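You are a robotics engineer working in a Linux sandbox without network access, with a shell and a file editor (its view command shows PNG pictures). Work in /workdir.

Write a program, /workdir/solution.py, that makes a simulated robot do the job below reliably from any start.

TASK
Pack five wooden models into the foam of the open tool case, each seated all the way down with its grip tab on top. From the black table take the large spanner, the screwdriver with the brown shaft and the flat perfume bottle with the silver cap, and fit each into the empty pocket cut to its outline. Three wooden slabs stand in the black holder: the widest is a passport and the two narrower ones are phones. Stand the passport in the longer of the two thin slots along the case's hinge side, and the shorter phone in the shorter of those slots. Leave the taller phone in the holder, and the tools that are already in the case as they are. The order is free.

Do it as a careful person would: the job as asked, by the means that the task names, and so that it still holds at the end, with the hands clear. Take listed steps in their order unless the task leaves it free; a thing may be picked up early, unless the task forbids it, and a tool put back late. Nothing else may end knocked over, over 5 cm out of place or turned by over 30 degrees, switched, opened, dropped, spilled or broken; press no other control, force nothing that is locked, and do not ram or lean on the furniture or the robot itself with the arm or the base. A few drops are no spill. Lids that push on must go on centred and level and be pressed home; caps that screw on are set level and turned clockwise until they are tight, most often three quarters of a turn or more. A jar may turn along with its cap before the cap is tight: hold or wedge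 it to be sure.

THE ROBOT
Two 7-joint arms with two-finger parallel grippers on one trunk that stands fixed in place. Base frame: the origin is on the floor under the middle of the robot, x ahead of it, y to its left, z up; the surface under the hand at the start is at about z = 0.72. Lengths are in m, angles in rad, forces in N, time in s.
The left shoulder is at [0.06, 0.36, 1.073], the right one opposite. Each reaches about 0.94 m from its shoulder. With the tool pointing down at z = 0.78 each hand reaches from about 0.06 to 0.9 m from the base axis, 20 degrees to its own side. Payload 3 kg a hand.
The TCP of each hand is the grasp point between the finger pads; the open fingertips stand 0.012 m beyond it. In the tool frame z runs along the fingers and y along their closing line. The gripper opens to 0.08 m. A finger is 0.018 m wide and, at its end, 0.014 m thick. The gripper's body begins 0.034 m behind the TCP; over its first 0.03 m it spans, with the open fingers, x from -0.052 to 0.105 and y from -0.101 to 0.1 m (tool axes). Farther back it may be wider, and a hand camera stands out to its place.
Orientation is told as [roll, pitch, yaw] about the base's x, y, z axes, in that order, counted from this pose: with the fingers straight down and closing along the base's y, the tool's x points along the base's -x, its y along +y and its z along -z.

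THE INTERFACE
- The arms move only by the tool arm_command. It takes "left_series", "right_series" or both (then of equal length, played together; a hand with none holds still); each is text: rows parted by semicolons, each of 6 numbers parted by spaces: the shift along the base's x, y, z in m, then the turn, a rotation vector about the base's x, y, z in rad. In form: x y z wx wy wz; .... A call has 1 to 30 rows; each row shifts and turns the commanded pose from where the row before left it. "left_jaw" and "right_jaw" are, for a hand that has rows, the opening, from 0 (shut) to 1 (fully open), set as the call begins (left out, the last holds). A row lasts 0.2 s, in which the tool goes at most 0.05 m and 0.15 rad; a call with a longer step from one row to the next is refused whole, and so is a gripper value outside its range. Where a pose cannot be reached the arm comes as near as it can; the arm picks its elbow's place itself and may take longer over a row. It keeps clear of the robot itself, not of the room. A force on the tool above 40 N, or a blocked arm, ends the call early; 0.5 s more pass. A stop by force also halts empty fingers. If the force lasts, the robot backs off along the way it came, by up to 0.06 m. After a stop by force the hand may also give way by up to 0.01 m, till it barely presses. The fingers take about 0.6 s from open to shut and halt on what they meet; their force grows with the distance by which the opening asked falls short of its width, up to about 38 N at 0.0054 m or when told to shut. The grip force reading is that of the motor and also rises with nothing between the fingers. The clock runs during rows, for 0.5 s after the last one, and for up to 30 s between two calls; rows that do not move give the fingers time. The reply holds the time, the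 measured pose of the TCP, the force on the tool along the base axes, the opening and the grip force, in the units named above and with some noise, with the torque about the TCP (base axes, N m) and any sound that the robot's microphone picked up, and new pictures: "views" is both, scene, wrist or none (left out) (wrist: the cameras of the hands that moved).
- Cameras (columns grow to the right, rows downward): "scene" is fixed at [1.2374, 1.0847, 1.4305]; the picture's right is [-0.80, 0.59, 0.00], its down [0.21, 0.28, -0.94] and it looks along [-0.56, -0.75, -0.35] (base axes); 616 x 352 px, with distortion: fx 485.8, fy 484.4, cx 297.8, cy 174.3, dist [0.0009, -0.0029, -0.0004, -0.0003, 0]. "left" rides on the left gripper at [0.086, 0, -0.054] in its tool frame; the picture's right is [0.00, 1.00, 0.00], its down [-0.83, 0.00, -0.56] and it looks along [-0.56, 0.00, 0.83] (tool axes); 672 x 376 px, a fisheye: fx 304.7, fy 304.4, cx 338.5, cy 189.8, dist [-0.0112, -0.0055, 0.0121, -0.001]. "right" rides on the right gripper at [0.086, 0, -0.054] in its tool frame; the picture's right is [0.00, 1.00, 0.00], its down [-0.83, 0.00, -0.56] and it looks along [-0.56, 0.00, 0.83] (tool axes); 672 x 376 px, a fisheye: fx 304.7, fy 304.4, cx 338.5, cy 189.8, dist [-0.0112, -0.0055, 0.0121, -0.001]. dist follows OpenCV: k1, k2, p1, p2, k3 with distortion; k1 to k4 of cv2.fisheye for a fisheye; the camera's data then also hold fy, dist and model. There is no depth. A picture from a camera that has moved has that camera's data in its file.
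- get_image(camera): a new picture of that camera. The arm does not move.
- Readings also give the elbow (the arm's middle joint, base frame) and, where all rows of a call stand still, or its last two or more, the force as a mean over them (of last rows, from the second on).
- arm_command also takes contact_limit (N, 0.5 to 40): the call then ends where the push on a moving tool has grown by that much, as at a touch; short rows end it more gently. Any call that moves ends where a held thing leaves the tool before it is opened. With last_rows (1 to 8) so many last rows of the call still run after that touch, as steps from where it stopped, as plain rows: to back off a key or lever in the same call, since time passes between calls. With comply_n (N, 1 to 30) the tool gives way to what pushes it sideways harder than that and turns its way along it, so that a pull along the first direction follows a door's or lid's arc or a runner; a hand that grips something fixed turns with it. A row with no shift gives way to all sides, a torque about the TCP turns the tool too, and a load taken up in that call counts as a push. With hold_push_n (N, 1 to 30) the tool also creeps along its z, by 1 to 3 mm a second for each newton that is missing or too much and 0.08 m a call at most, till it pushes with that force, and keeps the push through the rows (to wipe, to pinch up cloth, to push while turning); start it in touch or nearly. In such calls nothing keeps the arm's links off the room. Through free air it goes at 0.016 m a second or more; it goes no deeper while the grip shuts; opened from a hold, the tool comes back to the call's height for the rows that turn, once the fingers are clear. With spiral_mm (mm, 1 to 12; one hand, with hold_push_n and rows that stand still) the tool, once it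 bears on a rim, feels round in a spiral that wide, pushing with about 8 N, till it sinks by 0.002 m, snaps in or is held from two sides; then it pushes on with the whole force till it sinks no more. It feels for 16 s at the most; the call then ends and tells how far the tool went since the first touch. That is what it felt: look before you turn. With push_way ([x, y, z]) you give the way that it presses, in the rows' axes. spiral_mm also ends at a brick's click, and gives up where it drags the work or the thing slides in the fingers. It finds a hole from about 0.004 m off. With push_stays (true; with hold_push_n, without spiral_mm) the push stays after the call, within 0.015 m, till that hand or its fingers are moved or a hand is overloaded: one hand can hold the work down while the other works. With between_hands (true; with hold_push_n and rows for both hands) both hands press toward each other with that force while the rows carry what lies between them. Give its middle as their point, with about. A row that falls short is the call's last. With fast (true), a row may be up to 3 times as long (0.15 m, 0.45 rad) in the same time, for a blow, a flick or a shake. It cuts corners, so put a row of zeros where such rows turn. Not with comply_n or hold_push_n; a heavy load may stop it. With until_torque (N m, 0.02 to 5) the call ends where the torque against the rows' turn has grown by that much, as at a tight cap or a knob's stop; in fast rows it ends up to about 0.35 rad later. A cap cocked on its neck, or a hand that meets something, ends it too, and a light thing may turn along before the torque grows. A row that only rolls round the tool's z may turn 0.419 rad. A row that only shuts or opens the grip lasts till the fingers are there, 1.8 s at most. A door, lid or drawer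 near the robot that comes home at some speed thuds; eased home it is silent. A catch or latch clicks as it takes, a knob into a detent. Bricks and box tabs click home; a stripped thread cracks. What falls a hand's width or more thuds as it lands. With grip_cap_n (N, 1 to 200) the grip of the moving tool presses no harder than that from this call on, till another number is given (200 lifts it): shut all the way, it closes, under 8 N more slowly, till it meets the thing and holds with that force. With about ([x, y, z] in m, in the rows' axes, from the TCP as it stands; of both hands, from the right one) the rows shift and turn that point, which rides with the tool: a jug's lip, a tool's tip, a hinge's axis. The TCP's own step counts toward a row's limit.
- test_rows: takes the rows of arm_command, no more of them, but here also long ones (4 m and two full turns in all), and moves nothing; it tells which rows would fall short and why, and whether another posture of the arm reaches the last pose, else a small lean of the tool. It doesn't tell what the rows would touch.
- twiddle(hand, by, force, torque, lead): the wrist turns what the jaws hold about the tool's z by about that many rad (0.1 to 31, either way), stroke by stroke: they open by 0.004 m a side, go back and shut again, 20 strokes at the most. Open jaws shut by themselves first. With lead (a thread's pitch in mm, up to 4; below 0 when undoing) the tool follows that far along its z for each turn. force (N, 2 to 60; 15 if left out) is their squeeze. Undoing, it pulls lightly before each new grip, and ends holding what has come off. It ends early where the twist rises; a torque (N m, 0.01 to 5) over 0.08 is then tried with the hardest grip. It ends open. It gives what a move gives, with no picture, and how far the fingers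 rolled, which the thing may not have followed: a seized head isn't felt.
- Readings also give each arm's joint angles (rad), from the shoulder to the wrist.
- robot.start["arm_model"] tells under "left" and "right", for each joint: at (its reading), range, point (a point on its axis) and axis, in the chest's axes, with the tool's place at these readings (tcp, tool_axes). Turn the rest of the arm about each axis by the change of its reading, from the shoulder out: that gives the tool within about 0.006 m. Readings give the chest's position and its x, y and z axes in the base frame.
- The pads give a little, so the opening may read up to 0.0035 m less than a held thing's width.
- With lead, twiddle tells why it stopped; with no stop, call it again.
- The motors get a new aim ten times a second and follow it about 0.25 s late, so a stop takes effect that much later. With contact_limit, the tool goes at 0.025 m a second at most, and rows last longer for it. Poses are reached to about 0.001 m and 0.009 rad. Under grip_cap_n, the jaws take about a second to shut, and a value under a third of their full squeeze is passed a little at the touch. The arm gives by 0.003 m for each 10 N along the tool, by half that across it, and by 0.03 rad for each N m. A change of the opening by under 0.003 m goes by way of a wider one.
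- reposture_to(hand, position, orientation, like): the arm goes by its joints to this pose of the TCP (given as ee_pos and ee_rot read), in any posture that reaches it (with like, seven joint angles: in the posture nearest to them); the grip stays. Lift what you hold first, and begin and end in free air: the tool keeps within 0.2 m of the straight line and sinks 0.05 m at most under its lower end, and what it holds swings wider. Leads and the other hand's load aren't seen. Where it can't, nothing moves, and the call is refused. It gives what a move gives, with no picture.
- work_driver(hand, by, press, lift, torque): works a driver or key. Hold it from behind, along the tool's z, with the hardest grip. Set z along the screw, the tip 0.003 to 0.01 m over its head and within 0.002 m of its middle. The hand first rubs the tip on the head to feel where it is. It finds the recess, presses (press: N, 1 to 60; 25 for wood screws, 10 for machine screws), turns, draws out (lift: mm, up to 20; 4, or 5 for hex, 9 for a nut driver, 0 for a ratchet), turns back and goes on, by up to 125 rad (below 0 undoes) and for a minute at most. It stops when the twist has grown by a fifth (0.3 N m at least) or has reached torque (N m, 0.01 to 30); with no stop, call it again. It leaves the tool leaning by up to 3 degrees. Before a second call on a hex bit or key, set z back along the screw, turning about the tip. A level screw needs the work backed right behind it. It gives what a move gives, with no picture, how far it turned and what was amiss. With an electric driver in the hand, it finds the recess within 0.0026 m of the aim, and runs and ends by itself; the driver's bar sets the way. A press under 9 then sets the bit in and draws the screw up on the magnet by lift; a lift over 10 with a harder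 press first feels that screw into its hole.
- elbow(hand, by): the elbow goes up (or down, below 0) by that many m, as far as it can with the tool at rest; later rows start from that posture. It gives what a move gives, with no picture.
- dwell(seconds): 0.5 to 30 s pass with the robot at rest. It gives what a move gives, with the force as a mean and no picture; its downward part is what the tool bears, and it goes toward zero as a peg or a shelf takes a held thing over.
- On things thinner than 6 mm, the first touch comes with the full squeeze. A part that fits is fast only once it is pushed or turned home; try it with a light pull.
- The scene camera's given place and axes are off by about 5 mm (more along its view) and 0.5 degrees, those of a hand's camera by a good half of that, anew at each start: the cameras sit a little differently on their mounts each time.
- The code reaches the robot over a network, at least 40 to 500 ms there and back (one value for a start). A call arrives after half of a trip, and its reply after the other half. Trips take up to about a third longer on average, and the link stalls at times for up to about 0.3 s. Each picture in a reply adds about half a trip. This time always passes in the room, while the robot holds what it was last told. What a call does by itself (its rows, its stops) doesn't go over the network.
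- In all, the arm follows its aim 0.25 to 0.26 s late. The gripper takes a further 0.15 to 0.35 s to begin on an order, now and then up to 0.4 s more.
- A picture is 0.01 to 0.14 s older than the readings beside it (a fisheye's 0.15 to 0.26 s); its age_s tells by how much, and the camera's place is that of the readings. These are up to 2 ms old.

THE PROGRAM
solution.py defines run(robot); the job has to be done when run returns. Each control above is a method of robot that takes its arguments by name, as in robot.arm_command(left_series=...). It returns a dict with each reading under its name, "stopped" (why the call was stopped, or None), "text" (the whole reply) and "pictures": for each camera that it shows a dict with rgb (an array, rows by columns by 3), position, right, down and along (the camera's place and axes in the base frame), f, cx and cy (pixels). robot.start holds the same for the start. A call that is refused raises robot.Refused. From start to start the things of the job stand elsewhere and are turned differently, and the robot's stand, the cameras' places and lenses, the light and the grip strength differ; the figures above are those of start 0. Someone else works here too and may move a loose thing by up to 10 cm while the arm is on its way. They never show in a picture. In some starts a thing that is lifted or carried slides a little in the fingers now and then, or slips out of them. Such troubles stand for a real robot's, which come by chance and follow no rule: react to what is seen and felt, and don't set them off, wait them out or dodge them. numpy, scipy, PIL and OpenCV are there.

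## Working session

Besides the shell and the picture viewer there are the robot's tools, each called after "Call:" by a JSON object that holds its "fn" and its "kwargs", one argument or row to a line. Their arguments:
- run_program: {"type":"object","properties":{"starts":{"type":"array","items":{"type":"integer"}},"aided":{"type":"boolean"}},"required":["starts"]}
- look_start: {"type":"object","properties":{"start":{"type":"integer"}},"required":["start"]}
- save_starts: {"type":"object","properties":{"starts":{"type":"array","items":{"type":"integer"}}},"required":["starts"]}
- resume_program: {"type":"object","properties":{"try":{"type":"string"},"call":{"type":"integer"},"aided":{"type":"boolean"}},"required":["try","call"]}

Start 0 reads:
clock: 0.0
left_ee_pos: [0.6072, 0.2885, 1.1713]
left_ee_rot: [0.0, 0.0, 0.0]
left_force: [-0.6, 0.1, -0.5]
left_ft_torque: [0.0, 0.01, 0.02]
left_width: 0.0799
left_finger_force: 0.0
left_joint angles: [0.037, -0.035, 0.091, 1.852, 0.003, 1.325, 0.127]
left_elbow: [0.1305, 0.3482, 1.3946]
right_ee_pos: [0.48, -0.2539, 1.1822]
right_ee_rot: [0.0, 0.0, 0.0]
right_force: [0.0, -0.4, 0.5]
right_ft_torque: [0.02, 0.0, 0.03]
right_width: 0.0802
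right_finger_force: 0.1
right_joint angles: [0.091, -0.405, 0.131, 2.201, 0.052, 1.344, 0.201]
right_elbow: [0.011, -0.3542, 1.3952]
chest position: [-0.0001, -0.0, 1.0729]
chest axes: [[1.0, -0.0002, 0.0], [0.0002, 1.0, 0.0], [0.0, 0.0, 1.0]]
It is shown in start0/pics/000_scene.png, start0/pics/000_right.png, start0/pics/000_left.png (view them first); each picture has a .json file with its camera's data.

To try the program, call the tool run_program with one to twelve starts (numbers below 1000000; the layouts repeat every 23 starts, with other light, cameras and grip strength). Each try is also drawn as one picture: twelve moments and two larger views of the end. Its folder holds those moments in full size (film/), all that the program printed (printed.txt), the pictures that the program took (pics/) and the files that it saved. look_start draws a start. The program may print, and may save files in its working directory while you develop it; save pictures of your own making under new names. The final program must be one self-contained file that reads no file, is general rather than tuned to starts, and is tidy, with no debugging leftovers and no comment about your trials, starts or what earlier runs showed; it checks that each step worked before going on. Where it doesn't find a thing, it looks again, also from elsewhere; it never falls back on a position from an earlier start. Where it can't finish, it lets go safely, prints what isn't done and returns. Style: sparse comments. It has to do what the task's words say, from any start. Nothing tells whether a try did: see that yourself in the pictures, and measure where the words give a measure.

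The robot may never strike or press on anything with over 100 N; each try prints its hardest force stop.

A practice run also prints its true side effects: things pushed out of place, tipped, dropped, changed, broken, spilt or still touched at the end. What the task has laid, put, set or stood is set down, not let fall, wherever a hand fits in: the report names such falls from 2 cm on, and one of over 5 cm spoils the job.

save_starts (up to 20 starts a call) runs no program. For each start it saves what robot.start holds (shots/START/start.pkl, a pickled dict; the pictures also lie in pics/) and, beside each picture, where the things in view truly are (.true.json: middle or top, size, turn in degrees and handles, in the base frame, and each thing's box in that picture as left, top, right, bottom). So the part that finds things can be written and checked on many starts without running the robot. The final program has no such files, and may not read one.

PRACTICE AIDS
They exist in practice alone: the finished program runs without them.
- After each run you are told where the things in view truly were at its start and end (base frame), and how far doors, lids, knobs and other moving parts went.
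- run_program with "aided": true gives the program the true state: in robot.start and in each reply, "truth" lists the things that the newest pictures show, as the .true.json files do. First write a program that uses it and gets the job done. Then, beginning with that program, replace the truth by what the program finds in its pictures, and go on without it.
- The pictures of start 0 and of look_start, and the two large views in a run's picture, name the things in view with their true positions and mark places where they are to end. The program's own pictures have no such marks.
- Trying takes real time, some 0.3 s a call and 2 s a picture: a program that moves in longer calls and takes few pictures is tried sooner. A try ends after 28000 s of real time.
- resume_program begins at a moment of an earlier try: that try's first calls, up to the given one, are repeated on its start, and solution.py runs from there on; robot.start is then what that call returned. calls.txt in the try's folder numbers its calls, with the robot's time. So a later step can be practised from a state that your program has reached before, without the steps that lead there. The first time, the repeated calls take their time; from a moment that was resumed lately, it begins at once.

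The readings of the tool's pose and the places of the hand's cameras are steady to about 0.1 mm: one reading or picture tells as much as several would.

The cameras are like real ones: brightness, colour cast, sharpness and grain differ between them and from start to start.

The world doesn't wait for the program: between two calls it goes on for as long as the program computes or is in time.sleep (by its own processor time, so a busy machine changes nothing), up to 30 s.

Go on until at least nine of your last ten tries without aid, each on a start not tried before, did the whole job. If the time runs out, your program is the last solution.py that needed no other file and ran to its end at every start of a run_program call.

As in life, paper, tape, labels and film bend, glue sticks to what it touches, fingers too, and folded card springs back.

```bash
cd /workdir; ls -laR . | head -50; cat start0/pics/*.json; nproc; free -g; python3 -V; python3 -c "import cv2, scipy, numpy; print(cv2.__version__, scipy.__version__, numpy.__version__)"; pip list 2>/dev/null
```

```text
.:
total 16
drwxr-xr-x  4 agent agent 4096 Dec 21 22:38 .
drwxr-xr-x 22 root  root  4096 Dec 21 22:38 ..
drwxr-xr-x  2 agent agent 4096 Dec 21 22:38 pics
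drwxr-xr-x  3 agent agent 4096 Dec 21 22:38 start0

./pics:
total 8
drwxr-xr-x 2 agent agent 4096 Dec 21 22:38 .
drwxr-xr-x 4 agent agent 4096 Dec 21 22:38 ..

./start0:
total 12
drwxr-xr-x 3 agent agent 4096 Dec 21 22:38 .
drwxr-xr-x 4 agent agent 4096 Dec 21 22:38 ..
drwxr-xr-x 2 agent agent 4096 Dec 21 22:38 pics

./start0/pics:
total 1024
drwxr-xr-x 2 agent agent   4096 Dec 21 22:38 .
drwxr-xr-x 3 agent agent   4096 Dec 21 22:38 ..
-rw-r--r-- 1 agent agent    272 Jan  1  1970 000_left.json
-rw-r--r-- 1 agent agent 346563 Jan  1  1970 000_left.png
-rw-r--r-- 1 agent agent    273 Jan  1  1970 000_right.json
-rw-r--r-- 1 agent agent 347626 Jan  1  1970 000_right.png
-rw-r--r-- 1 agent agent    276 Jan  1  1970 000_scene.json
-rw-r--r-- 1 agent agent 328719 Jan  1  1970 000_scene.png
{"position": [0.5214, 0.2872, 1.2255], "right": [0.0001, 1.0, 0.0008], "down": [0.8272, -0.0005, 0.5619], "along": [0.5619, 0.0007, -0.8272], "f": 304.7, "cx": 338.5, "cy": 189.8, "fy": 304.4, "dist": [-0.0112, -0.0055, 0.0121, -0.001], "model": "fisheye", "age_s": 0.172}{"position": [0.3948, -0.254, 1.2356], "right": [-0.0001, 1.0, 0.0007], "down": [0.8273, -0.0003, 0.5618], "along": [0.5618, 0.0007, -0.8273], "f": 304.7, "cx": 338.5, "cy": 189.8, "fy": 304.4, "dist": [-0.0112, -0.0055, 0.0121, -0.001], "model": "fisheye", "age_s": 0.231}{"position": [1.2374, 1.0847, 1.4305], "right": [-0.8043, 0.5942, 0.0], "down": [0.2069, 0.2801, -0.9374], "along": [-0.557, -0.754, -0.3483], "f": 485.8, "cx": 297.8, "cy": 174.3, "fy": 484.4, "dist": [0.0009, -0.0029, -0.0004, -0.0003, 0], "model": "radial", "age_s": 0.067}2
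               total        used        free      shared  buff/cache   available
Mem:               3           0           3           0           0           3
Swap:              0           0           0
Python 3.13.15
4.12.0 1.16.1 2.3.5
```

View /workdir/start0/pics/000_scene.png

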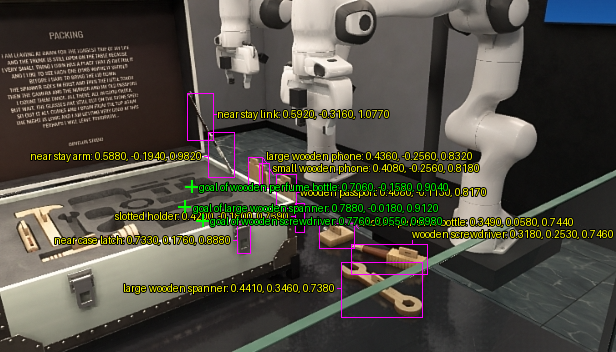

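View /workdir/start0/pics/000_left.png

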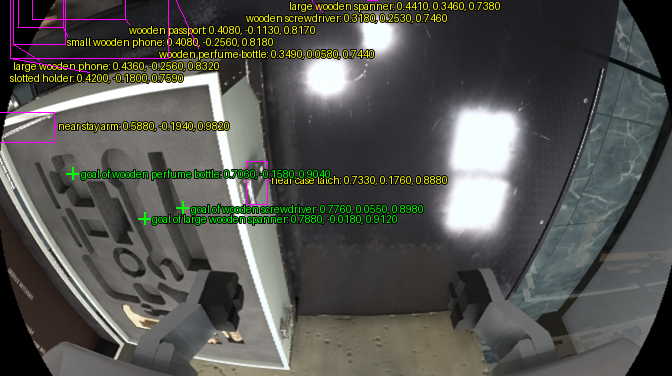

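View /workdir/start0/pics/000_right.png

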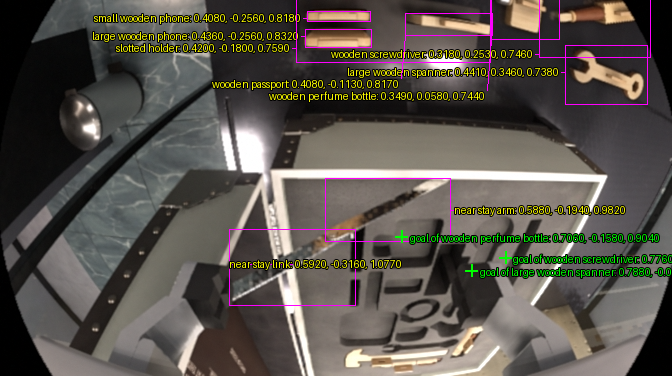

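Call:
{"fn": "save_starts", "kwargs": {
  "starts": [0,1,2,3,4,5,6,7,8,9,10,11]
}}

```text
shots/0: start.pkl, pics/000_scene.true.json, pics/000_right.true.json, pics/000_left.true.json
shots/1: start.pkl, pics/000_scene.true.json, pics/000_right.true.json, pics/000_left.true.json
shots/2: start.pkl, pics/000_scene.true.json, pics/000_right.true.json, pics/000_left.true.json
shots/3: start.pkl, pics/000_scene.true.json, pics/000_right.true.json, pics/000_left.true.json
shots/4: start.pkl, pics/000_scene.true.json, pics/000_right.true.json, pics/000_left.true.json
shots/5: start.pkl, pics/000_scene.true.json, pics/000_right.true.json, pics/000_left.true.json
shots/6: start.pkl, pics/000_scene.true.json, pics/000_right.true.json, pics/000_left.true.json
shots/7: start.pkl, pics/000_scene.true.json, pics/000_right.true.json, pics/000_left.true.json
shots/8: start.pkl, pics/000_scene.true.json, pics/000_right.true.json, pics/000_left.true.json
shots/9: start.pkl, pics/000_scene.true.json, pics/000_right.true.json, pics/000_left.true.json
shots/10: start.pkl, pics/000_scene.true.json, pics/000_right.true.json, pics/000_left.true.json
shots/11: start.pkl, pics/000_scene.true.json, pics/000_right.true.json, pics/000_left.true.json
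```

Call:
{"fn": "look_start", "kwargs": {
  "start": 1
}}

```text
clock: 0.0
left_ee_pos: [0.3342, 0.0333, 1.1473]
left_ee_rot: [0.0, 0.0, 0.0]
left_force: [-0.5, 1.1, 1.0]
left_ft_torque: [-0.01, 0.0, -0.01]
left_width: 0.08
left_finger_force: 0.1
left_joint angles: [0.75, -0.419, 0.106, 2.302, 0.045, 1.255, 0.833]
left_elbow: [0.013, 0.39, 1.3969]
right_ee_pos: [0.5797, -0.3745, 1.1315]
right_ee_rot: [0.0, 0.0, 0.0]
right_force: [0.0, 0.0, 0.2]
right_ft_torque: [-0.01, -0.01, 0.01]
right_width: 0.0802
right_finger_force: 0.2
right_joint angles: [-0.04, -0.122, 0.012, 2.053, 0.002, 1.21, -0.028]
right_elbow: [0.103, -0.3641, 1.3977]
chest position: [0.0001, -0.0002, 1.0729]
chest axes: [[1.0, -0.0002, 0.0], [0.0002, 1.0, 0.0], [0.0, 0.0, 1.0]]
pictures: runs/002_start1/pics/000_scene.png, runs/002_start1/pics/000_right.png, runs/002_start1/pics/000_left.png
```

```bash
cd /workdir; ls shots/0 shots/0/pics; cat shots/0/pics/000_scene.true.json; echo; cat shots/0/pics/000_right.true.json; echo; cat shots/0/pics/000_left.true.json; python3 -c "
import pickle
d=pickle.load(open('shots/0/start.pkl','rb'))
for k,v in d.items():
    if k=='pictures':
        for c,p in v.items(): print(c,{a:(b if a!='rgb' else b.shape) for a,b in p.items()})
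    else: print(k,repr(v))
"
```

```text
shots/0:
pics
start.pkl

shots/0/pics:
000_left.json
000_left.png
000_left.true.json
000_right.json
000_right.png
000_right.true.json
000_scene.json
000_scene.png
000_scene.true.json
{"time_s": 0.0, "things": [{"name": "large wooden spanner", "centre": [0.441, 0.346, 0.738], "size": [0.261, 0.067, 0.037], "yaw": -92.0, "tilt": 0, "foot_top_z": [0.72, 0.757], "box": [341, 262, 422, 317]}, {"name": "large spanner pocket", "top": [0.788, -0.018, 0.912], "size": [0.268, 0.074], "yaw": 1.0}, {"name": "wooden screwdriver", "centre": [0.318, 0.253, 0.746], "size": [0.217, 0.041, 0.053], "yaw": -70.0, "tilt": 0, "foot_top_z": [0.72, 0.773], "box": [351, 244, 427, 274]}, {"name": "screwdriver pocket", "top": [0.776, 0.055, 0.898], "size": [0.223, 0.052], "yaw": 180.0}, {"name": "wooden passport", "centre": [0.408, -0.113, 0.817], "size": [0.092, 0.012, 0.147], "yaw": -90.0, "tilt": 0, "foot_top_z": [0.744, 0.891], "box": [276, 174, 296, 208]}, {"name": "small wooden phone", "centre": [0.408, -0.256, 0.818], "size": [0.072, 0.01, 0.149], "yaw": -90.0, "tilt": 0, "foot_top_z": [0.744, 0.893], "box": [259, 163, 269, 188]}, {"name": "wooden perfume bottle", "centre": [0.349, 0.058, 0.744], "size": [0.048, 0.094, 0.083], "yaw": -73.0, "tilt": 90, "foot_top_z": [0.72, 0.768], "box": [319, 223, 354, 248]}, {"name": "perfume pocket", "top": [0.706, -0.158, 0.904], "size": [0.097, 0.1], "yaw": -90.0}, {"name": "near stay link", "centre": [0.592, -0.316, 1.077], "handles": [[0.592, -0.279, 1.046]], "moves": "turns", "axis": [1.0, 0.0, 0.0], "pivot": [0.59, -0.26, 1.03], "now": -0.0, "shut_open": [0.0, 178.0], "box": [187, 93, 213, 140]}, {"name": "near stay arm", "centre": [0.588, -0.194, 0.982], "moves": "turns", "axis": [-1.0, 0.0, 0.0], "pivot":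 [0.59, -0.127, 0.934], "now": -0.0, "shut_open": [-4.0, 175.0], "box": [208, 132, 234, 177]}, {"name": "near case latch", "centre": [0.733, 0.176, 0.888], "handles": [[0.733, 0.17, 0.861]], "moves": "turns", "axis": [-1.0, 0.0, 0.0], "pivot": [0.733, 0.174, 0.918], "now": 176.0, "shut_open": [0.0, 176.0], "box": [237, 224, 250, 253]}, {"name": "large wooden phone", "centre": [0.436, -0.256, 0.832], "size": [0.072, 0.01, 0.177], "yaw": -90.0, "tilt": 0, "foot_top_z": [0.744, 0.921], "box": [248, 157, 262, 184]}, {"name": "slotted holder", "centre": [0.42, -0.18, 0.759], "size": [0.259, 0.08, 0.079], "yaw": -90.0, "tilt": 0, "foot_top_z": [0.72, 0.799], "box": [295, 203, 304, 232]}]}
{"time_s": 0.0, "things": [{"name": "large wooden spanner", "centre": [0.441, 0.346, 0.738], "size": [0.261, 0.067, 0.037], "yaw": -92.0, "tilt": 0, "foot_top_z": [0.72, 0.757], "box": [565, 45, 647, 104]}, {"name": "large spanner pocket", "top": [0.788, -0.018, 0.912], "size": [0.268, 0.074], "yaw": 1.0}, {"name": "wooden screwdriver", "centre": [0.318, 0.253, 0.746], "size": [0.217, 0.041, 0.053], "yaw": -70.0, "tilt": 0, "foot_top_z": [0.72, 0.773], "box": [539, -41, 650, 57]}, {"name": "screwdriver pocket", "top": [0.776, 0.055, 0.898], "size": [0.223, 0.052], "yaw": 180.0}, {"name": "wooden passport", "centre": [0.408, -0.113, 0.817], "size": [0.092, 0.012, 0.147], "yaw": -90.0, "tilt": 0, "foot_top_z": [0.744, 0.891], "box": [405, 13, 492, 35]}, {"name": "small wooden phone", "centre": [0.408, -0.256, 0.818], "size": [0.072, 0.01, 0.149], "yaw": -90.0, "tilt": 0, "foot_top_z": [0.744, 0.893], "box": [307, 11, 370, 21]}, {"name": "wooden perfume bottle", "centre": [0.349, 0.058, 0.744], "size": [0.048, 0.094, 0.083], "yaw": -73.0, "tilt": 90, "foot_top_z": [0.72, 0.768], "box": [491, -32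, 559, 39]}, {"name": "perfume pocket", "top": [0.706, -0.158, 0.904], "size": [0.097, 0.1], "yaw": -90.0}, {"name": "near stay link", "centre": [0.592, -0.316, 1.077], "handles": [[0.592, -0.279, 1.046]], "moves": "turns", "axis": [1.0, 0.0, 0.0], "pivot": [0.59, -0.26, 1.03], "now": -0.0, "shut_open": [0.0, 178.0], "box": [229, 229, 355, 305]}, {"name": "near stay arm", "centre": [0.588, -0.194, 0.982], "moves": "turns", "axis": [-1.0, 0.0, 0.0], "pivot": [0.59, -0.127, 0.934], "now": -0.0, "shut_open": [-4.0, 175.0], "box": [325, 178, 450, 241]}, {"name": "near case latch", "centre": [0.733, 0.176, 0.888], "handles": [[0.733, 0.17, 0.861]], "moves": "turns", "axis": [-1.0, 0.0, 0.0], "pivot": [0.733, 0.174, 0.918], "now": 176.0, "shut_open": [0.0, 176.0]}, {"name": "large wooden phone", "centre": [0.436, -0.256, 0.832], "size": [0.072, 0.01, 0.177], "yaw": -90.0, "tilt": 0, "foot_top_z": [0.744, 0.921], "box": [305, 29, 371, 47]}, {"name": "slotted holder", "centre": [0.42, -0.18, 0.759], "size": [0.259, 0.08, 0.079], "yaw": -90.0, "tilt": 0, "foot_top_z": [0.72, 0.799], "box": [296, -3, 490, 62]}]}
{"time_s": 0.0, "things": [{"name": "large wooden spanner", "centre": [0.441, 0.346, 0.738], "size": [0.261, 0.067, 0.037], "yaw": -92.0, "tilt": 0, "foot_top_z": [0.72, 0.757], "box": [289, -58, 465, -4]}, {"name": "large spanner pocket", "top": [0.788, -0.018, 0.912], "size": [0.268, 0.074], "yaw": 1.0}, {"name": "wooden screwdriver", "centre": [0.318, 0.253, 0.746], "size": [0.217, 0.041, 0.053], "yaw": -70.0, "tilt": 0, "foot_top_z": [0.72, 0.773], "box": [246, -140, 398, -76]}, {"name": "screwdriver pocket", "top": [0.776, 0.055, 0.898], "size": [0.223, 0.052], "yaw": 180.0}, {"name": "wooden passport", "centre": [0.408, -0.113, 0.817], "size": [0.092, 0.012, 0.147],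 "yaw": -90.0, "tilt": 0, "foot_top_z": [0.744, 0.891], "box": [32, -48, 125, 19]}, {"name": "small wooden phone", "centre": [0.408, -0.256, 0.818], "size": [0.072, 0.01, 0.149], "yaw": -90.0, "tilt": 0, "foot_top_z": [0.744, 0.893], "box": [18, -16, 63, 27]}, {"name": "wooden perfume bottle", "centre": [0.349, 0.058, 0.744], "size": [0.048, 0.094, 0.083], "yaw": -73.0, "tilt": 90, "foot_top_z": [0.72, 0.768], "box": [159, -109, 238, -36]}, {"name": "perfume pocket", "top": [0.706, -0.158, 0.904], "size": [0.097, 0.1], "yaw": -90.0}, {"name": "near stay link", "centre": [0.592, -0.316, 1.077], "handles": [[0.592, -0.279, 1.046]], "moves": "turns", "axis": [1.0, 0.0, 0.0], "pivot": [0.59, -0.26, 1.03], "now": -0.0, "shut_open": [0.0, 178.0]}, {"name": "near stay arm", "centre": [0.588, -0.194, 0.982], "moves": "turns", "axis": [-1.0, 0.0, 0.0], "pivot": [0.59, -0.127, 0.934], "now": -0.0, "shut_open": [-4.0, 175.0], "box": [-5, 112, 54, 142]}, {"name": "near case latch", "centre": [0.733, 0.176, 0.888], "handles": [[0.733, 0.17, 0.861]], "moves": "turns", "axis": [-1.0, 0.0, 0.0], "pivot": [0.733, 0.174, 0.918], "now": 176.0, "shut_open": [0.0, 176.0], "box": [246, 161, 267, 204]}, {"name": "large wooden phone", "centre": [0.436, -0.256, 0.832], "size": [0.072, 0.01, 0.177], "yaw": -90.0, "tilt": 0, "foot_top_z": [0.744, 0.921], "box": [13, -1, 65, 44]}, {"name": "slotted holder", "centre": [0.42, -0.18, 0.759], "size": [0.259, 0.08, 0.079], "yaw": -90.0, "tilt": 0, "foot_top_z": [0.72, 0.799], "box": [10, -59, 168, 58]}]}stopped None
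text 'clock: 0.0\nleft_ee_pos: [0.6072, 0.2885, 1.1713]\nleft_ee_rot: [0.0, 0.0, 0.0]\nleft_force: [-0.6, 0.1, -0.5]\nleft_ft_torque: [0.0, 0.01, 0.02]\nleft_width: 0.0799\nleft_finger_force: 0.0\nleft_joint angles: [0.037, -0.035, 0.091, 1.852, 0.003, 1.325, 0.127]\nleft_elbow: [0.1305, 0.3482, 1.3946]\nright_ee_pos: [0.48, -0.2539, 1.1822]\nright_ee_rot: [0.0, 0.0, 0.0]\nright_force: [0.0, -0.4, 0.5]\nright_ft_torque: [0.02, 0.0, 0.03]\nright_width: 0.0802\nright_finger_force: 0.1\nright_joint angles: [0.091, -0.405, 0.131, 2.201, 0.052, 1.344, 0.201]\nright_elbow: [0.011, -0.3542, 1.3952]\nchest position: [-0.0001, -0.0, 1.0729]\nchest axes: [[1.0, -0.0002, 0.0], [0.0002, 1.0, 0.0], [0.0, 0.0, 1.0]]'
clock 0.0
left_ee_pos [0.6072, 0.2885, 1.1713]
left_ee_rot [0.0, 0.0, 0.0]
left_force [-0.6, 0.1, -0.5]
left_ft_torque [0.0, 0.01, 0.02]
left_width 0.0799
left_finger_force 0.0
left_joint angles [0.037, -0.035, 0.091, 1.852, 0.003, 1.325, 0.127]
left_elbow [0.1305, 0.3482, 1.3946]
right_ee_pos [0.48, -0.2539, 1.1822]
right_ee_rot [0.0, 0.0, 0.0]
right_force [0.0, -0.4, 0.5]
right_ft_torque [0.02, 0.0, 0.03]
right_width 0.0802
right_finger_force 0.1
right_joint angles [0.091, -0.405, 0.131, 2.201, 0.052, 1.344, 0.201]
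right_elbow [0.011, -0.3542, 1.3952]
chest position [-0.0001, -0.0, 1.0729]
chest axes [[1.0, -0.0002, 0.0], [0.0002, 1.0, 0.0], [0.0, 0.0, 1.0]]
scene {'position': array([1.2374, 1.0847, 1.4305]), 'right': array([-0.8043,  0.5942,  0.    ]), 'down': array([ 0.2069,  0.2801, -0.9374]), 'along': array([-0.557 , -0.754 , -0.3483]), 'f': 485.8, 'cx': 297.8, 'cy': 174.3, 'fy': 484.4, 'dist': array([ 0.0009, -0.0029, -0.0004, -0.0003,  0.    ]), 'model': 'radial', 'age_s': 0.067, 'rgb': (352, 616, 3)}
right {'position': array([ 0.3948, -0.254 ,  1.2356]), 'right': array([-1.e-04,  1.e+00,  7.e-04]), 'down': array([ 8.273e-01, -3.000e-04,  5.618e-01]), 'along': array([ 5.618e-01,  7.000e-04, -8.273e-01]), 'f': 304.7, 'cx': 338.5, 'cy': 189.8, 'fy': 304.4, 'dist': array([-0.0112, -0.0055,  0.0121, -0.001 ]), 'model': 'fisheye', 'age_s': 0.231, 'rgb': (376, 672, 3)}
left {'position': array([0.5214, 0.2872, 1.2255]), 'right': array([1.e-04, 1.e+00, 8.e-04]), 'down': array([ 8.272e-01, -5.000e-04,  5.619e-01]), 'along': array([ 5.619e-01,  7.000e-04, -8.272e-01]), 'f': 304.7, 'cx': 338.5, 'cy': 189.8, 'fy': 304.4, 'dist': array([-0.0112, -0.0055,  0.0121, -0.001 ]), 'model': 'fisheye', 'age_s': 0.172, 'rgb': (376, 672, 3)}
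arm_model {'left': {'at': [0.03735, -0.03543, 0.09111, 1.85214, 0.00332, 1.32488, 0.12741], 'range': [[-2.86234, 2.86234], [-1.72788, 1.72788], [-2.86234, 2.86234], [0.10472, 3.03687], [-2.86234, 2.86234], [-0.57596, 3.12414], [-3.64774, 2.07694]], 'point': [[0.06, 0.36, 0.0], [0.06, 0.36, 0.0], [0.0488, 0.3604, 0.3158], [0.1306, 0.3498, 0.3187], [0.5199, 0.2996, 0.3052], [0.5199, 0.2996, 0.3052], [0.6071, 0.2884, 0.1982]], 'axis': [[0.0, 0.0, -1.0], [0.0373, 0.9993, 0.0], [0.0355, -0.0013, -0.9994], [0.1281, 0.9918, 0.0032], [-0.962, 0.1235, 0.2435], [0.1273, 0.9919, 0.0], [0.0, 0.0, 1.0]], 'slides': [False, False, False, False, False, False, False], 'tcp': [0.6071, 0.2884, 0.0982], 'tool_axes': [[-1.0, 0.0003, 0.0], [0.0003, 1.0, 0.0], [0.0, 0.0, -1.0]]}, 'right': {'at': [0.09128, -0.40527, 0.13142, 2.20121, 0.05306, 1.34321, 0.20036], 'range': [[-2.86234, 2.86234], [-1.72788, 1.72788], [-2.86234, 2.86234], [0.10472, 3.03687], [-2.86234, 2.86234], [-0.57596, 3.12414], [-3.64774, 2.07694]], 'point': [[0.06, -0.36, 0.0], [0.06, -0.36, 0.0], [-0.0641, -0.3714, 0.2904], [0.0098, -0.3537, 0.3226], [0.3938, -0.2713, 0.3161], [0.3938, -0.2713, 0.3161], [0.48, -0.2539, 0.2091]], 'axis': [[0.0, 0.0, 1.0], [-0.0911, 0.9958, 0.0], [-0.3926, -0.0359, 0.919], [-0.2103, 0.9763, -0.0517], [0.9547, 0.1937, -0.2259], [-0.1989, 0.98, 0.0], [-0.0003, -0.0001, -1.0]], 'slides': [False, False, False, False, False, False, False], 'tcp': [0.48, -0.2539, 0.1091], 'tool_axes': [[-1.0, 0.0002, 0.0003], [0.0002, 1.0, -0.0001], [-0.0003, -0.0001, -1.0]]}}
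```

Call:
{"fn": "save_starts", "kwargs": {
  "starts": [12,13,14,15,16,17,18,19,20,21,22]
}}

```text
shots/12: start.pkl, pics/000_scene.true.json, pics/000_right.true.json, pics/000_left.true.json
shots/13: start.pkl, pics/000_scene.true.json, pics/000_right.true.json, pics/000_left.true.json
shots/14: start.pkl, pics/000_scene.true.json, pics/000_right.true.json, pics/000_left.true.json
shots/15: start.pkl, pics/000_scene.true.json, pics/000_right.true.json, pics/000_left.true.json
shots/16: start.pkl, pics/000_scene.true.json, pics/000_right.true.json, pics/000_left.true.json
shots/17: start.pkl, pics/000_scene.true.json, pics/000_right.true.json, pics/000_left.true.json
shots/18: start.pkl, pics/000_scene.true.json, pics/000_right.true.json, pics/000_left.true.json
shots/19: start.pkl, pics/000_scene.true.json, pics/000_right.true.json, pics/000_left.true.json
shots/20: start.pkl, pics/000_scene.true.json, pics/000_right.true.json, pics/000_left.true.json
shots/21: start.pkl, pics/000_scene.true.json, pics/000_right.true.json, pics/000_left.true.json
shots/22: start.pkl, pics/000_scene.true.json, pics/000_right.true.json, pics/000_left.true.json
```

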